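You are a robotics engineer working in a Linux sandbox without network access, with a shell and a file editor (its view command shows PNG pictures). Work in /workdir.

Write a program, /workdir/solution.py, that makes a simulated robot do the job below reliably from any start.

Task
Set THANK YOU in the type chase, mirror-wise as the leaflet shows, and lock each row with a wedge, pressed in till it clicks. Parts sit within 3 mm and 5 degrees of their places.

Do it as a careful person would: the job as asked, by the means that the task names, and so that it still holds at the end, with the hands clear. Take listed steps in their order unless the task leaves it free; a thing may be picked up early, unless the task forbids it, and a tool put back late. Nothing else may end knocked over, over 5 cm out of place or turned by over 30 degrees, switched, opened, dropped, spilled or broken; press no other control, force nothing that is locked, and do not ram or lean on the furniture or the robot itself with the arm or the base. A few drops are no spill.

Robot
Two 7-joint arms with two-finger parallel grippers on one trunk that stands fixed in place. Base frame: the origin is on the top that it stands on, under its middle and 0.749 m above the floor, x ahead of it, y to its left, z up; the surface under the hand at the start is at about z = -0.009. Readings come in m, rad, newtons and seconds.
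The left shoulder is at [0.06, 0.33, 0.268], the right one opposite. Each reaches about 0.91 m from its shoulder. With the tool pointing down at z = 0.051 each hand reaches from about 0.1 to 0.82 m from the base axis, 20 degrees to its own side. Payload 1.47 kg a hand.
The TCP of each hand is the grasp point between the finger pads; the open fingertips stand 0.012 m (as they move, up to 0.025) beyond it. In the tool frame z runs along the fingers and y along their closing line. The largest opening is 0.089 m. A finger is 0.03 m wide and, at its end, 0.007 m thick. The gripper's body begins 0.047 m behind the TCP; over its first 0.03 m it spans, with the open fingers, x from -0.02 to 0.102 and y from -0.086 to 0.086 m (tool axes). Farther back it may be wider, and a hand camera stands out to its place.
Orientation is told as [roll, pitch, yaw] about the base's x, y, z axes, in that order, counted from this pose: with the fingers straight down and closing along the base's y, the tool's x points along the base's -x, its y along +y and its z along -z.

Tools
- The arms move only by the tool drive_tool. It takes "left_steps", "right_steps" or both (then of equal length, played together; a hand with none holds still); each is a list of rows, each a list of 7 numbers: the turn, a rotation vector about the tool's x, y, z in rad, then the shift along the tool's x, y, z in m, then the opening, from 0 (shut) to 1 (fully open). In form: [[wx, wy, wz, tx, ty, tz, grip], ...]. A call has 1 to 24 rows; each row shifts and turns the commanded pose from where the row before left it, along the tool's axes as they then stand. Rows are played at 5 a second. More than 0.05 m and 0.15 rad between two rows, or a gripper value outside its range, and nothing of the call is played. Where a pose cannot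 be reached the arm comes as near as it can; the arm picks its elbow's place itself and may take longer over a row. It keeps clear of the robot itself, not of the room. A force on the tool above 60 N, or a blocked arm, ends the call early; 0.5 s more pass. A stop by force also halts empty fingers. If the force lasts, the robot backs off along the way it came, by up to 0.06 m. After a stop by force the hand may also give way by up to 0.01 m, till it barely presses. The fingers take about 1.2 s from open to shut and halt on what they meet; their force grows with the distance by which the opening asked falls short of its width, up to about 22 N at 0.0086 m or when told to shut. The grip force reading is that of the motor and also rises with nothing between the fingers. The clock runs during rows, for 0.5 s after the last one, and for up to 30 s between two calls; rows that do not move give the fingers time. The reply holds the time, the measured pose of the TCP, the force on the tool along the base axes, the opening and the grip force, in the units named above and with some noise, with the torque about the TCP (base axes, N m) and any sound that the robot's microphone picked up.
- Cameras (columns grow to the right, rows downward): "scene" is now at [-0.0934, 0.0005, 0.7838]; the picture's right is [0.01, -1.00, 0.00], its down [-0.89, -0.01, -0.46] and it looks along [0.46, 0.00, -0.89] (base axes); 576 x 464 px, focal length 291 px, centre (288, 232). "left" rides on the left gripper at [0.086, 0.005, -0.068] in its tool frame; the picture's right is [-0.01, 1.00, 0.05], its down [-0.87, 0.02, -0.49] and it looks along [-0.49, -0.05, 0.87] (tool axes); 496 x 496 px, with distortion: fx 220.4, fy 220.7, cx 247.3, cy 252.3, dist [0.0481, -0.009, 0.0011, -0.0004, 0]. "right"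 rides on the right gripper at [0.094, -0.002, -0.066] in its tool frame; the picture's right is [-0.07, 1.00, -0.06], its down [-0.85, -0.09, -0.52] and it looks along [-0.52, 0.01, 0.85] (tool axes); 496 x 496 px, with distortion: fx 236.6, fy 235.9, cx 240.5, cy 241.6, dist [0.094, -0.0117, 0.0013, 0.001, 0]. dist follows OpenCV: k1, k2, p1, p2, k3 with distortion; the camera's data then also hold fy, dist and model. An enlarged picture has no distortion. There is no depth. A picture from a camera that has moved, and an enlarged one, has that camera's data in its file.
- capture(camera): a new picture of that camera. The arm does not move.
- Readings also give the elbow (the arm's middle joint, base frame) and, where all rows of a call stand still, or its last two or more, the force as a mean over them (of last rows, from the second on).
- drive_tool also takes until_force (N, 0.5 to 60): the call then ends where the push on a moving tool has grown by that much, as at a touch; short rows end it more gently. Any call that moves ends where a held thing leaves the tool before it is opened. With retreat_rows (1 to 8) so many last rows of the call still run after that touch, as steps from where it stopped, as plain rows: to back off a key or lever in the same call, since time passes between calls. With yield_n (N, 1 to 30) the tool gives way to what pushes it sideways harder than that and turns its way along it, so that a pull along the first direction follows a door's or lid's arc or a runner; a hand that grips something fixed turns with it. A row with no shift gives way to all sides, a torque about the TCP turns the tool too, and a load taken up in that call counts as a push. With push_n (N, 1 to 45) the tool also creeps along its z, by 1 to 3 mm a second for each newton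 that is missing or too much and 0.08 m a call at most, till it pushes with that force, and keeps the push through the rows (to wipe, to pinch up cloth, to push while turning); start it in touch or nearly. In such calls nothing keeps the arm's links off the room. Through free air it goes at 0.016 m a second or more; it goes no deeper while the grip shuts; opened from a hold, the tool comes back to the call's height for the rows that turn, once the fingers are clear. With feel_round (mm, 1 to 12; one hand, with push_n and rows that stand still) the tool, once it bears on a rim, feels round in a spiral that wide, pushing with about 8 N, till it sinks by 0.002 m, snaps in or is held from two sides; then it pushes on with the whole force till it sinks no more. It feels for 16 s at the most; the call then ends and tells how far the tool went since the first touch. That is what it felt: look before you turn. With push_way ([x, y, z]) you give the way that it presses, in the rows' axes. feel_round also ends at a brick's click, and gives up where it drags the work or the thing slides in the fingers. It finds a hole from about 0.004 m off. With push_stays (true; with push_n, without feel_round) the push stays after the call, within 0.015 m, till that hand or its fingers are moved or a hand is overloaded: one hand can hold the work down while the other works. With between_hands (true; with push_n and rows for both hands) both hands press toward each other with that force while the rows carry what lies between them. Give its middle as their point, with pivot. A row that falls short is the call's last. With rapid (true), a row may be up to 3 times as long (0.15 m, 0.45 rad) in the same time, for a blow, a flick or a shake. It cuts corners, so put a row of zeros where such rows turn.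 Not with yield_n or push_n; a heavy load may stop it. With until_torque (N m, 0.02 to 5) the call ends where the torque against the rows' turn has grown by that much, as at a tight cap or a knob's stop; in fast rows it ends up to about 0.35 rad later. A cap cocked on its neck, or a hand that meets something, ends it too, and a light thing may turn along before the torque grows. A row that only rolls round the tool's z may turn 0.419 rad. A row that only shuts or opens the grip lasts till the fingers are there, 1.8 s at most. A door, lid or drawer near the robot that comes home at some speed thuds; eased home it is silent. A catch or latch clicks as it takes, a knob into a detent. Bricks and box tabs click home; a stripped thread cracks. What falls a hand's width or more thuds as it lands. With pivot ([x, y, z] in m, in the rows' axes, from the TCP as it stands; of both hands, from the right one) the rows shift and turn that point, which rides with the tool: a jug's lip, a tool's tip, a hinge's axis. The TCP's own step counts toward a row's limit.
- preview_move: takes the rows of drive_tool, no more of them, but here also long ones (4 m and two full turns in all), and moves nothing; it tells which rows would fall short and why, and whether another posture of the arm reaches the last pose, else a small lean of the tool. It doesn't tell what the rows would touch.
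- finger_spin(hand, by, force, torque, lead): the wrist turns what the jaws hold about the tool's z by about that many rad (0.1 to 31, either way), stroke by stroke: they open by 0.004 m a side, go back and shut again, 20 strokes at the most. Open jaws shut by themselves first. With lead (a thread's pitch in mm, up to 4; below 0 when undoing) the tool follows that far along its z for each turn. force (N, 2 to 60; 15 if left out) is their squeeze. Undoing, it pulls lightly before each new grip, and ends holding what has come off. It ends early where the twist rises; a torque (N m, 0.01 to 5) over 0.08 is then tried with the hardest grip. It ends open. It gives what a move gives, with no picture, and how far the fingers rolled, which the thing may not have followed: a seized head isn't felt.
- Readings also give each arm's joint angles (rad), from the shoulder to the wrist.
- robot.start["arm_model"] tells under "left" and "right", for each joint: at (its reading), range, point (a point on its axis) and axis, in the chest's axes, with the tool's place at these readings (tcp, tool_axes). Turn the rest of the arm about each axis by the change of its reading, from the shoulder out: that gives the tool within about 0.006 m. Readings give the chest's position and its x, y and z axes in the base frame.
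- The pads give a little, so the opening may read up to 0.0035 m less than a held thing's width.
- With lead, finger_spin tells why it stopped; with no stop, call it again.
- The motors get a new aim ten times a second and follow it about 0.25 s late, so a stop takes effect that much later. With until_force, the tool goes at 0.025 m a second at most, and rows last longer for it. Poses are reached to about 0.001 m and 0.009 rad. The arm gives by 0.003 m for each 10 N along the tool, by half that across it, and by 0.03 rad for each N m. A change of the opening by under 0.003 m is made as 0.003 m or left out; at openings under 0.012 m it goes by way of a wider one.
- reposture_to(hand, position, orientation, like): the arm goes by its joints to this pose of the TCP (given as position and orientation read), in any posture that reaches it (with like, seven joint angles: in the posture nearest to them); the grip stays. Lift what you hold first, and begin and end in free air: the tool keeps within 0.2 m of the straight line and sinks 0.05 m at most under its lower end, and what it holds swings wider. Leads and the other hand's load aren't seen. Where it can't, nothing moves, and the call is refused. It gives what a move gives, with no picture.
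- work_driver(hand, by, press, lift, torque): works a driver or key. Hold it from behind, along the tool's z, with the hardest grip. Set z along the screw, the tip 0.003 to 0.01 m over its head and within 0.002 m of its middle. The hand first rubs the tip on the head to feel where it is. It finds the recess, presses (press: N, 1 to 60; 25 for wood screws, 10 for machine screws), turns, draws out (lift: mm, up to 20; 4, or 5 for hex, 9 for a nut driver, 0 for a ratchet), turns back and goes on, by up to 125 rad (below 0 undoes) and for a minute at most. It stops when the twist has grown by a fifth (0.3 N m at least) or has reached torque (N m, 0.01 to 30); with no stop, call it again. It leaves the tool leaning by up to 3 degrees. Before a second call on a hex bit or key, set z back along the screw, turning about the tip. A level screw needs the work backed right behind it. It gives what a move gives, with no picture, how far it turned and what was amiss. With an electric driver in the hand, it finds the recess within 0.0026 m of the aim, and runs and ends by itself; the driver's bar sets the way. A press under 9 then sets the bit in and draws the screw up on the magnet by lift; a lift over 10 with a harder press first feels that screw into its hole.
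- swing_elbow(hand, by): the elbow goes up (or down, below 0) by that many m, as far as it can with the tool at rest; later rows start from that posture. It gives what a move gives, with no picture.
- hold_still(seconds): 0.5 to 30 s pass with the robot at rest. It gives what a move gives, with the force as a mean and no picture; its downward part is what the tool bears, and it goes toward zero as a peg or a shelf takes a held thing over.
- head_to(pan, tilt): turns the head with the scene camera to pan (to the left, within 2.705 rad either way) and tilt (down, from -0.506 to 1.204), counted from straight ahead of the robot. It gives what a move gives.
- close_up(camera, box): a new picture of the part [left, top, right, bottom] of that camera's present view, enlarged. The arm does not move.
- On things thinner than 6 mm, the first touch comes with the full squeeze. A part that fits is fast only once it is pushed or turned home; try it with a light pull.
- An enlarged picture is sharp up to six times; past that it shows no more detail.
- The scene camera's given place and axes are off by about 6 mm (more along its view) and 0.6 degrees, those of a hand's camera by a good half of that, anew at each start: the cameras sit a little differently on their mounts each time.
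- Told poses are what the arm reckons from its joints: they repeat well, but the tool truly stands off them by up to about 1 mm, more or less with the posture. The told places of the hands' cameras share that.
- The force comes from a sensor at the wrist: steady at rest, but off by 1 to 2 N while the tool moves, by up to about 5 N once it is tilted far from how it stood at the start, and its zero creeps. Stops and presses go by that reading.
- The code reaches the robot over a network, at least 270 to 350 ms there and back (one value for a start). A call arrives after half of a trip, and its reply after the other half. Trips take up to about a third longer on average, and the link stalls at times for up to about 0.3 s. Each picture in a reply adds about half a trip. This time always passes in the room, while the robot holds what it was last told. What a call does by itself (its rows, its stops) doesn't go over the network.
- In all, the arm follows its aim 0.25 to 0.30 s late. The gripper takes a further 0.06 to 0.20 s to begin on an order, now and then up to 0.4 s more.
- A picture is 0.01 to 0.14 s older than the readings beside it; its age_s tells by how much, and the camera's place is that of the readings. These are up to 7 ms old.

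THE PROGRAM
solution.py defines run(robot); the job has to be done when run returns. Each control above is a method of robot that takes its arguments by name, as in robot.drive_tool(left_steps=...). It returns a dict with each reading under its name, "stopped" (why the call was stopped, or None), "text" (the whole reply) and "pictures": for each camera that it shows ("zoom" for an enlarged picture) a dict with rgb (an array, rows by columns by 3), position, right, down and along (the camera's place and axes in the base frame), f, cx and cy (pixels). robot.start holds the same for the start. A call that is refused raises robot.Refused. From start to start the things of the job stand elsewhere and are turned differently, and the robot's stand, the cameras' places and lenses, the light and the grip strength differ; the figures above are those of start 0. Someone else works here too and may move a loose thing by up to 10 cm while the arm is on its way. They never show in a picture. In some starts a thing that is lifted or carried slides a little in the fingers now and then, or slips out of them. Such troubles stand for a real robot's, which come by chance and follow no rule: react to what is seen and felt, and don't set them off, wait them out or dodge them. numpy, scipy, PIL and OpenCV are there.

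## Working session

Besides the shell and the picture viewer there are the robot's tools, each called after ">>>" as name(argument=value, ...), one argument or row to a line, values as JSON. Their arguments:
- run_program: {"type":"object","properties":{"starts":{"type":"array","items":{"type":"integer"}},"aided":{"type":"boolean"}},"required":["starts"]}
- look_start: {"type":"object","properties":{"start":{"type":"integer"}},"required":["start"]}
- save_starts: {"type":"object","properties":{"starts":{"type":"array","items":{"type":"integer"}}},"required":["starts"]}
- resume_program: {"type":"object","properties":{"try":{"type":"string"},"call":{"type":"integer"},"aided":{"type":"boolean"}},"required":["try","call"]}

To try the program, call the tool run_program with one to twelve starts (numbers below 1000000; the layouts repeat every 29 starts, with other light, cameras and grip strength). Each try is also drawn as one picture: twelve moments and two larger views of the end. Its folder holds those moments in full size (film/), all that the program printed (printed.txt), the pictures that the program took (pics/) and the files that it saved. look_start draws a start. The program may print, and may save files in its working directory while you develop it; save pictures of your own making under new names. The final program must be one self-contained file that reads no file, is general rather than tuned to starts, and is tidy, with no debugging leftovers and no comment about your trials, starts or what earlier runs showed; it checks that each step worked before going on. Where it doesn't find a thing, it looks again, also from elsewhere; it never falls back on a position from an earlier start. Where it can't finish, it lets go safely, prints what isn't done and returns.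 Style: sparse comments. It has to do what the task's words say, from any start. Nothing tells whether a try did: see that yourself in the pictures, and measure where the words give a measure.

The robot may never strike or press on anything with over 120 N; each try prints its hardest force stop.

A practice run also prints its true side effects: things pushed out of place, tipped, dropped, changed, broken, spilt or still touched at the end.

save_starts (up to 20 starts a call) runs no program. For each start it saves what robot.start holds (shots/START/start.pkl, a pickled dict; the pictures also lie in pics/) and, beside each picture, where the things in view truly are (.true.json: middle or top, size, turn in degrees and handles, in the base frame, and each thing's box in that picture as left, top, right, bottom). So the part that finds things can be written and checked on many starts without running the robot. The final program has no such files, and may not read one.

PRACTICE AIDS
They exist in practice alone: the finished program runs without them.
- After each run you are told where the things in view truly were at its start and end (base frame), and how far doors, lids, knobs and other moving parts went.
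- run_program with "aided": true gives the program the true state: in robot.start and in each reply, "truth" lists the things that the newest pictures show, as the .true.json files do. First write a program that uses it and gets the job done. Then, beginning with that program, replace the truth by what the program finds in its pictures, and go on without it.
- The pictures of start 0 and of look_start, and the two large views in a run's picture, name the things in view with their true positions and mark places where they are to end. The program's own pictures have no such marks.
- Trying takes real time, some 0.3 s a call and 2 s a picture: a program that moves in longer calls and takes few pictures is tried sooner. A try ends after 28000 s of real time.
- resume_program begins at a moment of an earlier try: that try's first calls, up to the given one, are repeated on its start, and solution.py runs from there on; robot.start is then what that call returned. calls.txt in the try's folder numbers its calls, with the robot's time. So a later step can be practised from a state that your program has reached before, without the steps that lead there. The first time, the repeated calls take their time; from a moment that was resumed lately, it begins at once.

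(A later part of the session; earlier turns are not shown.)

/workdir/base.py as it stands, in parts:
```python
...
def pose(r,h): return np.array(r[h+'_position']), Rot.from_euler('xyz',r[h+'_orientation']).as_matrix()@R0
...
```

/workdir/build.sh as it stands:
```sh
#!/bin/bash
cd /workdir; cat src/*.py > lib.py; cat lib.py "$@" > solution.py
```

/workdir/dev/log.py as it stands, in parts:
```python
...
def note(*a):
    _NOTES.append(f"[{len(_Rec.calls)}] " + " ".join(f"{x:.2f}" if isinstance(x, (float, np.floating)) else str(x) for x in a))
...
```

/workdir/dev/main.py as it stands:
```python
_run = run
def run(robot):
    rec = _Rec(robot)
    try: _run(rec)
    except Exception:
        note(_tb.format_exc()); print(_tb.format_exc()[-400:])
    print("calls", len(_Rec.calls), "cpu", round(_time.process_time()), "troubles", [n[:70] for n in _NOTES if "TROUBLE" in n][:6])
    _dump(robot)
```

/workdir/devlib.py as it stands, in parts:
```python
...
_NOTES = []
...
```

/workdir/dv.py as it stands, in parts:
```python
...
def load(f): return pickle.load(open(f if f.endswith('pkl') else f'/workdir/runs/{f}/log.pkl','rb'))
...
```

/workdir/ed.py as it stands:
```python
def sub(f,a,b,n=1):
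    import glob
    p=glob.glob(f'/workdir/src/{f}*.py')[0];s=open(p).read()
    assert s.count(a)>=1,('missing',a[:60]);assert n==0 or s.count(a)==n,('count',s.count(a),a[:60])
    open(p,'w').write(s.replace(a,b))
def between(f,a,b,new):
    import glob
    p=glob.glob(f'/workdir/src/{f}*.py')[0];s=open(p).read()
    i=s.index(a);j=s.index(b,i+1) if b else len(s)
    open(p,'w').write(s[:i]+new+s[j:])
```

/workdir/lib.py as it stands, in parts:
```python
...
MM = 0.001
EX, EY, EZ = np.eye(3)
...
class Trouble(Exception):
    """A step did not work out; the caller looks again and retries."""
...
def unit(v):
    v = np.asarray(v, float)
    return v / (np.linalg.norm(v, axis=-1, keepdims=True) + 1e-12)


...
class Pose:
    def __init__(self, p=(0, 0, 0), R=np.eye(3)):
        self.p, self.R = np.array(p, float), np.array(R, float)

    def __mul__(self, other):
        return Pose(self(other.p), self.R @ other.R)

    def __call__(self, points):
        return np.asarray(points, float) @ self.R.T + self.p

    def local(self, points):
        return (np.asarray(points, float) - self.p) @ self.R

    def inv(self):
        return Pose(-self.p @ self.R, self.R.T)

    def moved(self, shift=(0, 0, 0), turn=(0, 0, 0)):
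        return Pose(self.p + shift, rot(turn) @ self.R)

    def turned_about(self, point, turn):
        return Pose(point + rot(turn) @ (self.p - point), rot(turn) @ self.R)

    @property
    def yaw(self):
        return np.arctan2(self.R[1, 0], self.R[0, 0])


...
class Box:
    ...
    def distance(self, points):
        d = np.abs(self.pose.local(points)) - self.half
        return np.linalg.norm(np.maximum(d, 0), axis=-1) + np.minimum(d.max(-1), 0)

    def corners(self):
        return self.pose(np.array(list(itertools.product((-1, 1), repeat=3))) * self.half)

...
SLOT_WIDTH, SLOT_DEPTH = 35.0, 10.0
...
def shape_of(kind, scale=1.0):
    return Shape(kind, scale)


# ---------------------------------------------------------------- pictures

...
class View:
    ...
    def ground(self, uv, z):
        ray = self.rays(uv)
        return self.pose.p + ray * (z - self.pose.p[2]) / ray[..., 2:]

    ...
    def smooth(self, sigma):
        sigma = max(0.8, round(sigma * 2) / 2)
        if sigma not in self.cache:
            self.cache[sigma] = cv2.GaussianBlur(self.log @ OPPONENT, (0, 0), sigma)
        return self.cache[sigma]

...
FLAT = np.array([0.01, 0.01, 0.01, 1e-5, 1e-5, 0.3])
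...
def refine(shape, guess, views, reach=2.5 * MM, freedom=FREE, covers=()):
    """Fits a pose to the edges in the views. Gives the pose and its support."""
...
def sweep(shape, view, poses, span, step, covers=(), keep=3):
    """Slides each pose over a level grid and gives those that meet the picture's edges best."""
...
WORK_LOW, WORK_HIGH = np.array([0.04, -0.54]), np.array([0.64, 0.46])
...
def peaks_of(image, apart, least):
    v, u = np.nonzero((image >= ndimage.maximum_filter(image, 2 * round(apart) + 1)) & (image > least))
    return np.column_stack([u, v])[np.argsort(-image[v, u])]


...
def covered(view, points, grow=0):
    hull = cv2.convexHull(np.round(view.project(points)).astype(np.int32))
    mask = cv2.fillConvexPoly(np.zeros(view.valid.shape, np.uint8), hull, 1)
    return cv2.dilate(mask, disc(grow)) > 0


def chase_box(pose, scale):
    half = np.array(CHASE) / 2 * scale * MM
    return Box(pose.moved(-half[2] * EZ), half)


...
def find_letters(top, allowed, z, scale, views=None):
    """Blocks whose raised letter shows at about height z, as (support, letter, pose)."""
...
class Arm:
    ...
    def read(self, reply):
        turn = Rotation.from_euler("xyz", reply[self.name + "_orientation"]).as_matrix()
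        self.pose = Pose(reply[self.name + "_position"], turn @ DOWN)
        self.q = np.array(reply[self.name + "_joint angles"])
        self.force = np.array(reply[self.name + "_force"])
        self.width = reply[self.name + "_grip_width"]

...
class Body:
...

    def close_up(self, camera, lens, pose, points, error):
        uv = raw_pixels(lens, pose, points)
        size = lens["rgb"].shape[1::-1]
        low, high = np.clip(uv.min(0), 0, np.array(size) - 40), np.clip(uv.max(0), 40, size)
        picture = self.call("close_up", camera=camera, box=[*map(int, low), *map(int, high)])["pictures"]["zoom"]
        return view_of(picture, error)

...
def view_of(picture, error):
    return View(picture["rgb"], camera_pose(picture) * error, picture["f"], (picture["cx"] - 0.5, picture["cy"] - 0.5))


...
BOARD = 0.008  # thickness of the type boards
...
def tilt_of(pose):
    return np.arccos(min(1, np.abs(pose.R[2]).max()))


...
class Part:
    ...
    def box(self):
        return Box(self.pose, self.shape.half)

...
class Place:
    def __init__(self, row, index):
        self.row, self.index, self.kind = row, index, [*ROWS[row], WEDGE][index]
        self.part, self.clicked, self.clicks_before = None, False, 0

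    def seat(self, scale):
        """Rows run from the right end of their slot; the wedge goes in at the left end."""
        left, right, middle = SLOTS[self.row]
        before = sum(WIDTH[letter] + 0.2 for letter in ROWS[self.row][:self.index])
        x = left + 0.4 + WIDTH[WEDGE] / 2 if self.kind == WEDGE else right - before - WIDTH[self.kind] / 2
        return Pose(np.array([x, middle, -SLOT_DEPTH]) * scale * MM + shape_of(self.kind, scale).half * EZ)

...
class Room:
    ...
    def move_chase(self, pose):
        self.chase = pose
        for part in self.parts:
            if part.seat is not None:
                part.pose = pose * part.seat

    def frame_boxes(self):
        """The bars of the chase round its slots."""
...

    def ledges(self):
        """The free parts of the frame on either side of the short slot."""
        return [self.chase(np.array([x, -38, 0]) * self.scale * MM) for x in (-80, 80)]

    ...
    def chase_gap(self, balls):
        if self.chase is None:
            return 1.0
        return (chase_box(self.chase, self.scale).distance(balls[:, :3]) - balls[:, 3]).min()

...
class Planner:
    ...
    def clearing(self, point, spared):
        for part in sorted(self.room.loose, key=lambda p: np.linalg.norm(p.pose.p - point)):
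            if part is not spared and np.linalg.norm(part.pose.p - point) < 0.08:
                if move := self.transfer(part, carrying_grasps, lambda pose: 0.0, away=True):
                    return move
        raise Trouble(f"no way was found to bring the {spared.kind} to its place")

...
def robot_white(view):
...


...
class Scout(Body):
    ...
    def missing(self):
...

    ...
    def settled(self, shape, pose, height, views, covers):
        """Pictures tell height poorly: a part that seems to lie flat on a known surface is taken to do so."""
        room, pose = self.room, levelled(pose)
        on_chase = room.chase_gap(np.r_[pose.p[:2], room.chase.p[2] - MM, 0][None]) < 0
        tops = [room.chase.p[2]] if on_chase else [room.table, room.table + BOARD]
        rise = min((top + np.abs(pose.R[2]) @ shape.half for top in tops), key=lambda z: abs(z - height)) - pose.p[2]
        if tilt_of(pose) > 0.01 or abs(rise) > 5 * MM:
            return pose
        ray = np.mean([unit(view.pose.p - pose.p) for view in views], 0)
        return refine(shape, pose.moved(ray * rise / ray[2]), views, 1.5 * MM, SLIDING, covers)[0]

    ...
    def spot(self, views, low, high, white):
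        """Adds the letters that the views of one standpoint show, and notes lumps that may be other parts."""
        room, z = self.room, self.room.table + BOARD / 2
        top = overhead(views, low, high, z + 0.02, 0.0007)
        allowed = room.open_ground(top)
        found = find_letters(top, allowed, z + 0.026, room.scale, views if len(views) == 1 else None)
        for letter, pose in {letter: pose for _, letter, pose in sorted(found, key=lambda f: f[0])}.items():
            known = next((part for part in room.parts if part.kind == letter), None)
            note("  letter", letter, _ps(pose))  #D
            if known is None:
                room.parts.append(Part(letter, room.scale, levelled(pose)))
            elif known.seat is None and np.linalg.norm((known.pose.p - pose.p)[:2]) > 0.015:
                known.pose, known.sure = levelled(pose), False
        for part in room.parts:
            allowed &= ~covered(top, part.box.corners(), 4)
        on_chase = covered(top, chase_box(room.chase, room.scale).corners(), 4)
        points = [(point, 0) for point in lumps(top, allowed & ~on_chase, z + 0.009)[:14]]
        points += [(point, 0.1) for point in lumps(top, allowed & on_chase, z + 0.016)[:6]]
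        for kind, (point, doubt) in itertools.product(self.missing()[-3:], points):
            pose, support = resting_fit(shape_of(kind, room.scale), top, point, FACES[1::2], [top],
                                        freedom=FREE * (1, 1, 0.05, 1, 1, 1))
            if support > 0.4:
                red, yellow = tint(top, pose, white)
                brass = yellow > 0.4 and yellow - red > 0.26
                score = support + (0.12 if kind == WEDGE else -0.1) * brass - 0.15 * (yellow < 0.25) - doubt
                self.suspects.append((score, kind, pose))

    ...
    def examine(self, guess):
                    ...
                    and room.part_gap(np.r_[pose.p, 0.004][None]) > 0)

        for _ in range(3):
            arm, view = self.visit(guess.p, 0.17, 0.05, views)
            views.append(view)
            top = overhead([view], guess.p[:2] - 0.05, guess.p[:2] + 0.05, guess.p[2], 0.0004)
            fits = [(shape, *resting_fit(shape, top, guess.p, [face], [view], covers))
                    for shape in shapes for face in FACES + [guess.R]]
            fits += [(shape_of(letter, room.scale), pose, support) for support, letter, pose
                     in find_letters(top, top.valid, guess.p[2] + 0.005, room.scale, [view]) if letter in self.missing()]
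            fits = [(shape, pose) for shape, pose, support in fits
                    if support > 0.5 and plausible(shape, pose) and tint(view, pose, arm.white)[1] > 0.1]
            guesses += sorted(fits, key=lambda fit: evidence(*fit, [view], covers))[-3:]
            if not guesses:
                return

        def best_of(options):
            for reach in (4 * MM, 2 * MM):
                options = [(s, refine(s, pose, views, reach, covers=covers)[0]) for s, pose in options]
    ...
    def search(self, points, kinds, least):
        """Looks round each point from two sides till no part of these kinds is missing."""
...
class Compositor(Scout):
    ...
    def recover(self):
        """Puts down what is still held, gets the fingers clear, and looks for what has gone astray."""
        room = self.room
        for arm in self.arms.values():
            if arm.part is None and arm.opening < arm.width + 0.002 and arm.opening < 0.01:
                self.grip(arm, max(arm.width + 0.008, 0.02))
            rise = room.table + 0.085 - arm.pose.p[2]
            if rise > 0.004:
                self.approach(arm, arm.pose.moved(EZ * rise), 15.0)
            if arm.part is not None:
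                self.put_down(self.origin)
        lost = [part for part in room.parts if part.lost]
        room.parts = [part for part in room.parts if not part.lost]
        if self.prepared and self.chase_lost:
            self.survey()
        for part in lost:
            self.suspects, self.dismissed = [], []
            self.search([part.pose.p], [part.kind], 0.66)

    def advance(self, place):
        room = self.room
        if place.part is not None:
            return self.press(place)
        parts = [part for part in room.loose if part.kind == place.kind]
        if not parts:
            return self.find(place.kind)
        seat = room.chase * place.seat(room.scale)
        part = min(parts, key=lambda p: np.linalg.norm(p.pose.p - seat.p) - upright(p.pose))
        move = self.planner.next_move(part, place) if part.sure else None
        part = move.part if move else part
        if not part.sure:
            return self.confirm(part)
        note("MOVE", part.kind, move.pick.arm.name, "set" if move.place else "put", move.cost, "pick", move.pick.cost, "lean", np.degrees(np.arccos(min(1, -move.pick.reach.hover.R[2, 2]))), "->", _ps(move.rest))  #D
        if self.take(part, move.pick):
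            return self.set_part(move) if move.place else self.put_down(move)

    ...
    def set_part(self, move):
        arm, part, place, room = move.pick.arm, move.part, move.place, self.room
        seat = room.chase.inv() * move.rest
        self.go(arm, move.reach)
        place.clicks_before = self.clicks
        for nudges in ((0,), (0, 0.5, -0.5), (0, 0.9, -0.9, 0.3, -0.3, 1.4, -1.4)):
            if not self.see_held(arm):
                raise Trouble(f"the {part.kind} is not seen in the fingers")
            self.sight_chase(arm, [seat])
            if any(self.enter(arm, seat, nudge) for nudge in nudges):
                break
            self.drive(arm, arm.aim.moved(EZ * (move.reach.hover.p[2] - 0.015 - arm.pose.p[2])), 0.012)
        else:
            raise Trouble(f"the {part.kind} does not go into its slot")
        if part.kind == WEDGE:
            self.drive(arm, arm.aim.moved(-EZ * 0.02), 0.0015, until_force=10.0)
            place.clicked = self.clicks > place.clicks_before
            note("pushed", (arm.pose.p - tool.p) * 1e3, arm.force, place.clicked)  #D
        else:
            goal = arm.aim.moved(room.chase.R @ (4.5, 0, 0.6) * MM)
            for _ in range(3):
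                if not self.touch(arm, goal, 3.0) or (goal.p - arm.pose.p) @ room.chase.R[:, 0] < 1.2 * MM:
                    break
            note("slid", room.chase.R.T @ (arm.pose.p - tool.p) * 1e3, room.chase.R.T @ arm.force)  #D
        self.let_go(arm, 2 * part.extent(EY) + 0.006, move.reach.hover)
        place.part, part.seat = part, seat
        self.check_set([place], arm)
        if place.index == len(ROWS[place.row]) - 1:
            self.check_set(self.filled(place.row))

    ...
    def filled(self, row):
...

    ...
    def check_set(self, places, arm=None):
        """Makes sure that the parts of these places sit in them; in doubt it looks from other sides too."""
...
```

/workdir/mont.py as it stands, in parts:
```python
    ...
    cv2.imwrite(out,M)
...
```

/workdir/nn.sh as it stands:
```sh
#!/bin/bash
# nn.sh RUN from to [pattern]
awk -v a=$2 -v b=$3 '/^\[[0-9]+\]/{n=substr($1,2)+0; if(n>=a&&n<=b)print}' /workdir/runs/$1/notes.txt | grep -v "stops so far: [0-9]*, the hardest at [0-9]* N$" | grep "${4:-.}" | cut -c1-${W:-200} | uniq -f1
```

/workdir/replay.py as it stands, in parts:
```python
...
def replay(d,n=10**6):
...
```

```bash
cd /workdir && W=125 ./nn.sh 020_start41 469 473 | head; cat > /tmp/e.py <<'EOF'
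from ed import *
between('h','''        on_chase = room.chase_gap(np.r_[pose.p[:2]''','''        ray = np.mean([unit(view.pose.p - pose.p)''','''        level = min((top + np.abs(pose.R[2]) @ shape.half for top in room.surfaces(pose.p)),
                    key=lambda z: abs(z - height))
        rise = level - pose.p[2]
        if tilt_of(pose) > 0.01 or abs(rise) > (7 if abs(level - height) < 4 * MM else 5) * MM:
            return pose
''')
sub('f','''    def ledges(self):''','''    def surfaces(self, point):
        """The heights of what a part may lie on there."""
        below = np.r_[point[:2], self.chase.p[2] - 2 * MM]
        if chase_box(self.chase, self.scale).distance(below) > 0:
            return [self.table, self.table + BOARD]
        in_slot = min(box.distance(below) for box in self.frame_boxes()) > 5 * MM
        return [self.chase.p[2], self.chase.p[2] - in_slot * SLOT_DEPTH * self.scale * MM]

    def ledges(self):''')
sub('h','''        on_chase = covered(top, chase_box(room.chase, room.scale).corners(), 4)
''','''        corners = chase_box(room.chase, room.scale).corners()
        warm = np.float32(allowed & covered(top, corners[1::2]) & ((top.smooth(1) - white)[..., 2] > 0.3))
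        for kind, uv in itertools.product(self.missing(), peaks_of(cv2.GaussianBlur(warm, (0, 0), 8), 20, 0.6)[:3]):
            note("  warm", top.ground(uv, room.chase.p[2] + 0.012) * 1e3)  #D
            self.suspects.append((0.95, kind, Pose(top.ground(uv, room.chase.p[2] + 0.012))))
        on_chase = covered(top, corners, 4)
''')
sub('i','''            self.search([part.pose.p], [part.kind], 0.66)''','''            self.search([part.pose.p], [part.kind], 0.6)''')
sub('f','''        self.part, self.clicked, self.clicks_before = None, False, 0
''','''        self.part, self.clicks_before = None, 0
        self.clicked = self.blocked = False
''')
sub('i','''        parts = [part for part in room.loose if part.kind == place.kind]
''','''        if place.blocked and place.index:
            place.blocked = False
            return self.check_set(self.filled(place.row))
        parts = [part for part in room.loose if part.kind == place.kind]
''')
sub('i','''        else:
            raise Trouble(f"the {part.kind} does not go into its slot")''','''        else:
            place.blocked = True
            raise Trouble(f"the {part.kind} does not go into its slot")''')
EOF
PYTHONPATH=. python3 /tmp/e.py; ./build.sh dev/log.py dev/main.py; python3 replay.py 020_start39 100 8 | cut -c1-150
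```

```text
[469] chase [ 286.28 -105.55   16.51] y114.8 t0.0 0.96
[469] check wedge 3 [-0.12  0.07  0.33] [ 0.4   0.5  -0.01] 0.57
[469]   refit wedge [ 292.01 -187.7    15.65] y115.0 t0.8 0.85 moved [-0.13  0.84 -0.85]
[469] TROUBLE the wedge of THANK is not in its place
[469] MOVE wedge right set 0.36 pick 0.28 lean 0.00 -> [ 292.14 -188.54   16.51] y114.8 t0.0
[472]   refit wedge [ 291.54 -187.99   14.16] y115.1 t5.4 0.90 moved [-0.47 -0.29 -1.49]
[472] TROUBLE no way was found to bring the wedge to its placeTraceback (most recent call last):
  File "/workdir/replay.py", line 35, in <module>
    replay(sys.argv[1],*map(int,sys.argv[2:3]));print('\n'.join(L._NOTES[-int((sys.argv[3:] or [40])[0]):]))
    ~~~~~~^^^^^^^^^^^^^^^^^^^^^^^^^^^^^^^^^^^^^
  File "/workdir/replay.py", line 25, in replay
    try: J.work()
         ~~~~~~^^
  File "/workdir/devlib.py", line 1743, in work
    self.advance(place)
    ~~~~~~~~~~~~^^^^^^^
  File "/workdir/devlib.py", line 1794, in advance
    return self.set_part(move) if move.place else self.put_down(move)
           ~~~~~~~~~~~~~^^^^^^
  File "/workdir/devlib.py", line 1925, in set_part
    note("slid", room.chase.R.T @ (arm.pose.p - tool.p) * 1e3, room.chase.R.T @ arm.force)  #D
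                                                ^^^^
NameError: name 'tool' is not defined. Did you mean: 'bool'?
```

```bash
cd /workdir && cat > /tmp/e.py <<'EOF'
from ed import *
sub('i','''room.chase.R.T @ (arm.pose.p - tool.p) * 1e3, room.chase.R.T @ arm.force)  #D''','''(room.chase.local(part.pose.p) - seat.p) * 1e3, room.chase.R.T @ arm.force)  #D''')
sub('i','''note("pushed", (arm.pose.p - tool.p) * 1e3''','''note("pushed", (room.chase.local(part.pose.p) - seat.p) * 1e3''')
sub('g','''        raise Trouble(f"no way was found to bring the''','''        spared.lost = True
        raise Trouble(f"no way was found to bring the''')
EOF
PYTHONPATH=. python3 /tmp/e.py; ./build.sh dev/log.py dev/main.py; python3 replay.py 020_start39 100 4 | cut -c1-150; python3 replay.py 020_start32 200 30 | grep -v options | cut -c1-120 | tail -12
cat > lint.py <<'EOF'
"""undefined / unused names in a file"""
import ast,sys,symtable,builtins,re
src=open(sys.argv[1]).read();tree=ast.parse(src)
top=symtable.symtable(src,'f','exec');G={s.get_name() for s in top.get_symbols() if s.is_assigned() or s.is_imported() or s.is_namespace()}
def walk(t):
    for s in t.get_symbols():
        if s.is_global() and s.is_referenced() and s.get_name() not in G and not hasattr(builtins,s.get_name()): print('undefined',s.get_name(),t.get_name())
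    for c in t.get_children(): walk(c)
walk(top)
for f in ast.walk(tree):
    if isinstance(f,ast.FunctionDef):
        st={n.id for n in ast.walk(f) if isinstance(n,ast.Name) and isinstance(n.ctx,ast.Store)}|{a.arg for a in f.args.args}
        ld={n.id for n in ast.walk(f) if isinstance(n,ast.Name) and isinstance(n.ctx,ast.Load)}
        for n in st-ld-{'_','self'}: print('unused local',n,f.name)
names=G|{f.name for f in ast.walk(tree) if isinstance(f,ast.FunctionDef)}
for n in names:
    if not n.startswith('__') and n!='run' and len(re.findall(r'\b'+n+r'\b',src))<2: print('unused',n)
at_s={n.attr for n in ast.walk(tree) if isinstance(n,ast.Attribute) and isinstance(n.ctx,ast.Store)}
at_l={n.attr for n in ast.walk(tree) if isinstance(n,ast.Attribute) and isinstance(n.ctx,ast.Load)}
print('unused attrs',at_s-at_l)
print('long',[i+1 for i,l in enumerate(src.splitlines()) if len(l)>120])
EOF
cat src/*.py | grep -v '#D$' > /tmp/final.py; python3 lint.py /tmp/final.py
```

```text
end
[91]   refit H [ 330.08 -260.98   18.99] y-8.2 t0.5 0.90 moved [-0.54  0.06 -0.43]
[94] gripped 34.80 34.72 [-0.2  0.1  0.5] [-0.27  0.15 -0.14]
[98] held [-0.51  0.27  1.06] 0.00 0.89
[99] chase [233.33  -0.07  16.06] y-94.2 t0.0 0.88
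[43] outline [ 211.09 -634.95   -1.41] y-103.3 t0.0 0.29
[43]   letter Y [483.33 146.16  18.26] y159.3 t24.6
[43]   letter A [481.17 230.03  18.24] y-19.6 t0.4
[43]   letter N [375.85 235.61  18.21] y-26.8 t1.0
[43]   letter K [ 245.52 -324.37   18.31] y127.3 t0.4
[43]   letter H [ 323.51 -296.16   18.23] y39.6 t0.2
[43]   letter T [ 241.54 -197.67   18.25] y-103.2 t1.1
[43]   letter O [405.3   99.01  18.31] y0.4 t0.7
[43]   letter U [ 341.74 -387.61   18.31] y-134.8 t0.4
[43]   lump wedge [ 329.09 -213.31   11.61] y71.9 t93.4 0.99
[50]   examined wedge [ 327.96 -212.75   14.45] y72.8 t88.8 [-1. -0. -0.] 0.89 [0.21 0.91]
[50]   lump wedge [297.13 143.43  11.62] y-106.2 t95.6 0.90
unused turned_about
unused attrs {'force'}
long [1552, 1553, 1659]
```

```bash
cd /workdir && cat > t9.py <<'EOF'
from replay import *
J=replay('020_start32',44);room=J.room
for pl in J.places[:3]:
    p=[p for p in room.parts if p.kind==pl.kind][0];p.seat=pl.seat(room.scale)
room.move_chase(room.chase);room.parts=[p for p in room.parts if p.kind!='N']
for i in range(181,250):
    n,k,r=J.fake.calls[i]
    if n=='close_up' and k['camera']!='scene':
        arm=J.arms[k['camera']];v=view_of(r['pictures']['zoom'],arm.mount_error)
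        pt=v.ground(np.array(v.rgb.shape[1::-1])/2,0.01)
        if np.linalg.norm(pt-v.pose.p)<0.25: continue
        L._NOTES.clear();J.spot([v],pt[:2]-.14,pt[:2]+.14,arm.white);print(i,pt*1e3,{n[5:] for n in L._NOTES if 'warm' in n})
    if n=='capture':
        vs=[view_of(r['pictures']['scene'],Pose())]+[view_of(J.fake.calls[i+j][2]['pictures']['zoom'],Pose()) for j in range(1,7)]
        for v in vs: v.pose=J.scene_error*v.pose
        L._NOTES.clear();J.spot(vs,WORK_LOW,WORK_HIGH,robot_white(vs[0]));print(i,'scene',{n[5:] for n in L._NOTES if 'warm' in n})
EOF
python3 t9.py; sed -n '1552,1553p;1659p' /tmp/final.py
```

```text
end
183 [224.19 -15.64  10.  ] {'  warm [216.39  -7.55  26.61]'}
185 [234.78 -16.36  10.  ] {'  warm [219.15  -6.96  26.61]'}
188 scene {'  warm [218.31  -4.75  26.61]'}
196 [ 192.22 -333.41   10.  ] set()
198 [ 194.08 -343.44   10.  ] set()
201 [187.83 341.64  10.  ] set()
206 [188.15 339.93  10.  ] set()
215 [ 192.21 -333.79   10.  ] set()
217 [ 195.02 -342.5    10.  ] set()
220 [188.46 341.75  10.  ] set()
222 [187.53 340.32  10.  ] set()
225 [ 201.54 -103.44   10.  ] {'  warm [221.06  -5.09  26.61]'}
227 [ 193.02 -110.08   10.  ] {'  warm [216.99  -5.7   26.61]'}
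230 [198.78 112.09  10.  ] {'  warm [216.76  -9.45  26.61]'}
232 [202.3  110.62  10.  ] {'  warm [218.28  -4.09  26.61]'}
234 [ 402.26 -109.28   10.  ] set()
237 [ 402.56 -104.02   10.  ] set()
239 [402.78 116.    10.  ] set()
241 [393.67 109.7   10.  ] set()
243 [ 413.86 -360.5    10.  ] set()
245 [ 423.4  -364.48   10.  ] set()
248 [398.33 302.22  10.  ] set()
            poses = [room.chase.moved(EZ * z, EZ * a) for z in (-0.008, 0, 0.008) for a in (-0.06, -0.03, 0, 0.03, 0.06)]
            guesses = [refine(shape, g, [view], 7 * MM, FLAT, covers)[0] for g in sweep(shape, top, poses, 0.036, 0.004)]
                     in find_letters(top, top.valid, guess.p[2] + 0.005, room.scale, [view]) if letter in self.missing()]
```

```bash
cd /workdir && cat > /tmp/e.py <<'EOF'
from ed import *
between('a','    def turned_about(','    @property\n    def yaw','')
sub('h','''            poses = [room.chase.moved(EZ * z, EZ * a) for z in (-0.008, 0, 0.008) for a in (-0.06, -0.03, 0, 0.03, 0.06)]
            guesses = [refine(shape, g, [view], 7 * MM, FLAT, covers)[0] for g in sweep(shape, top, poses, 0.036, 0.004)]
''','''            poses = [room.chase.moved(EZ * z, EZ * a) for z in (-0.008, 0, 0.008) for a in np.linspace(-0.06, 0.06, 5)]
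            guesses = [refine(shape, guess, [view], 7 * MM, FLAT, covers)[0]
                       for guess in sweep(shape, top, poses, 0.036, 0.004)]
''')
sub('h','''            fits += [(shape_of(letter, room.scale), pose, support) for support, letter, pose
                     in find_letters(top, top.valid, guess.p[2] + 0.005, room.scale, [view]) if letter in self.missing()]
''','''            letters = find_letters(top, top.valid, guess.p[2] + 0.005, room.scale, [view])
            fits += [(shape_of(letter, room.scale), pose, support)
                     for support, letter, pose in letters if letter in self.missing()]
''')
sub('e','''        self.force = np.array(reply[self.name + "_force"])
''','''        self.force = np.array(reply[self.name + "_force"])  #D
''')
EOF
PYTHONPATH=. python3 /tmp/e.py; ./build.sh dev/log.py dev/main.py; cat src/*.py | grep -v '#D$' > /tmp/final.py; python3 lint.py /tmp/final.py; rm -rf src_v3; cp -r src src_v3
python3 - <<'EOF'
import pickle,glob,cv2,numpy as np
ims=[]
for d in sorted(glob.glob('/workdir/runs/020*')):
    st,_=pickle.load(open(d+'/calls.pkl','rb'))
    p=st['pictures']['scene'];t=[t for t in st['truth'] if t['name']=='type leaflet'][0]
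    c=np.array(t['centre'])-p['position'];u=c@p['right']/(c@p['along'])*p['f']+p['cx'];v=c@p['down']/(c@p['along'])*p['f']+p['cy']
    ims.append(cv2.resize(cv2.getRectSubPix(p['rgb'][...,::-1].copy(),(170,120),(u,v)),None,fx=2.2,fy=2.2,interpolation=cv2.INTER_CUBIC))
cv2.imwrite('/workdir/v1.png',np.vstack([np.hstack(ims[i:i+4]) for i in (0,4,8)]))
EOF
```

```text
unused attrs set()
long []
```

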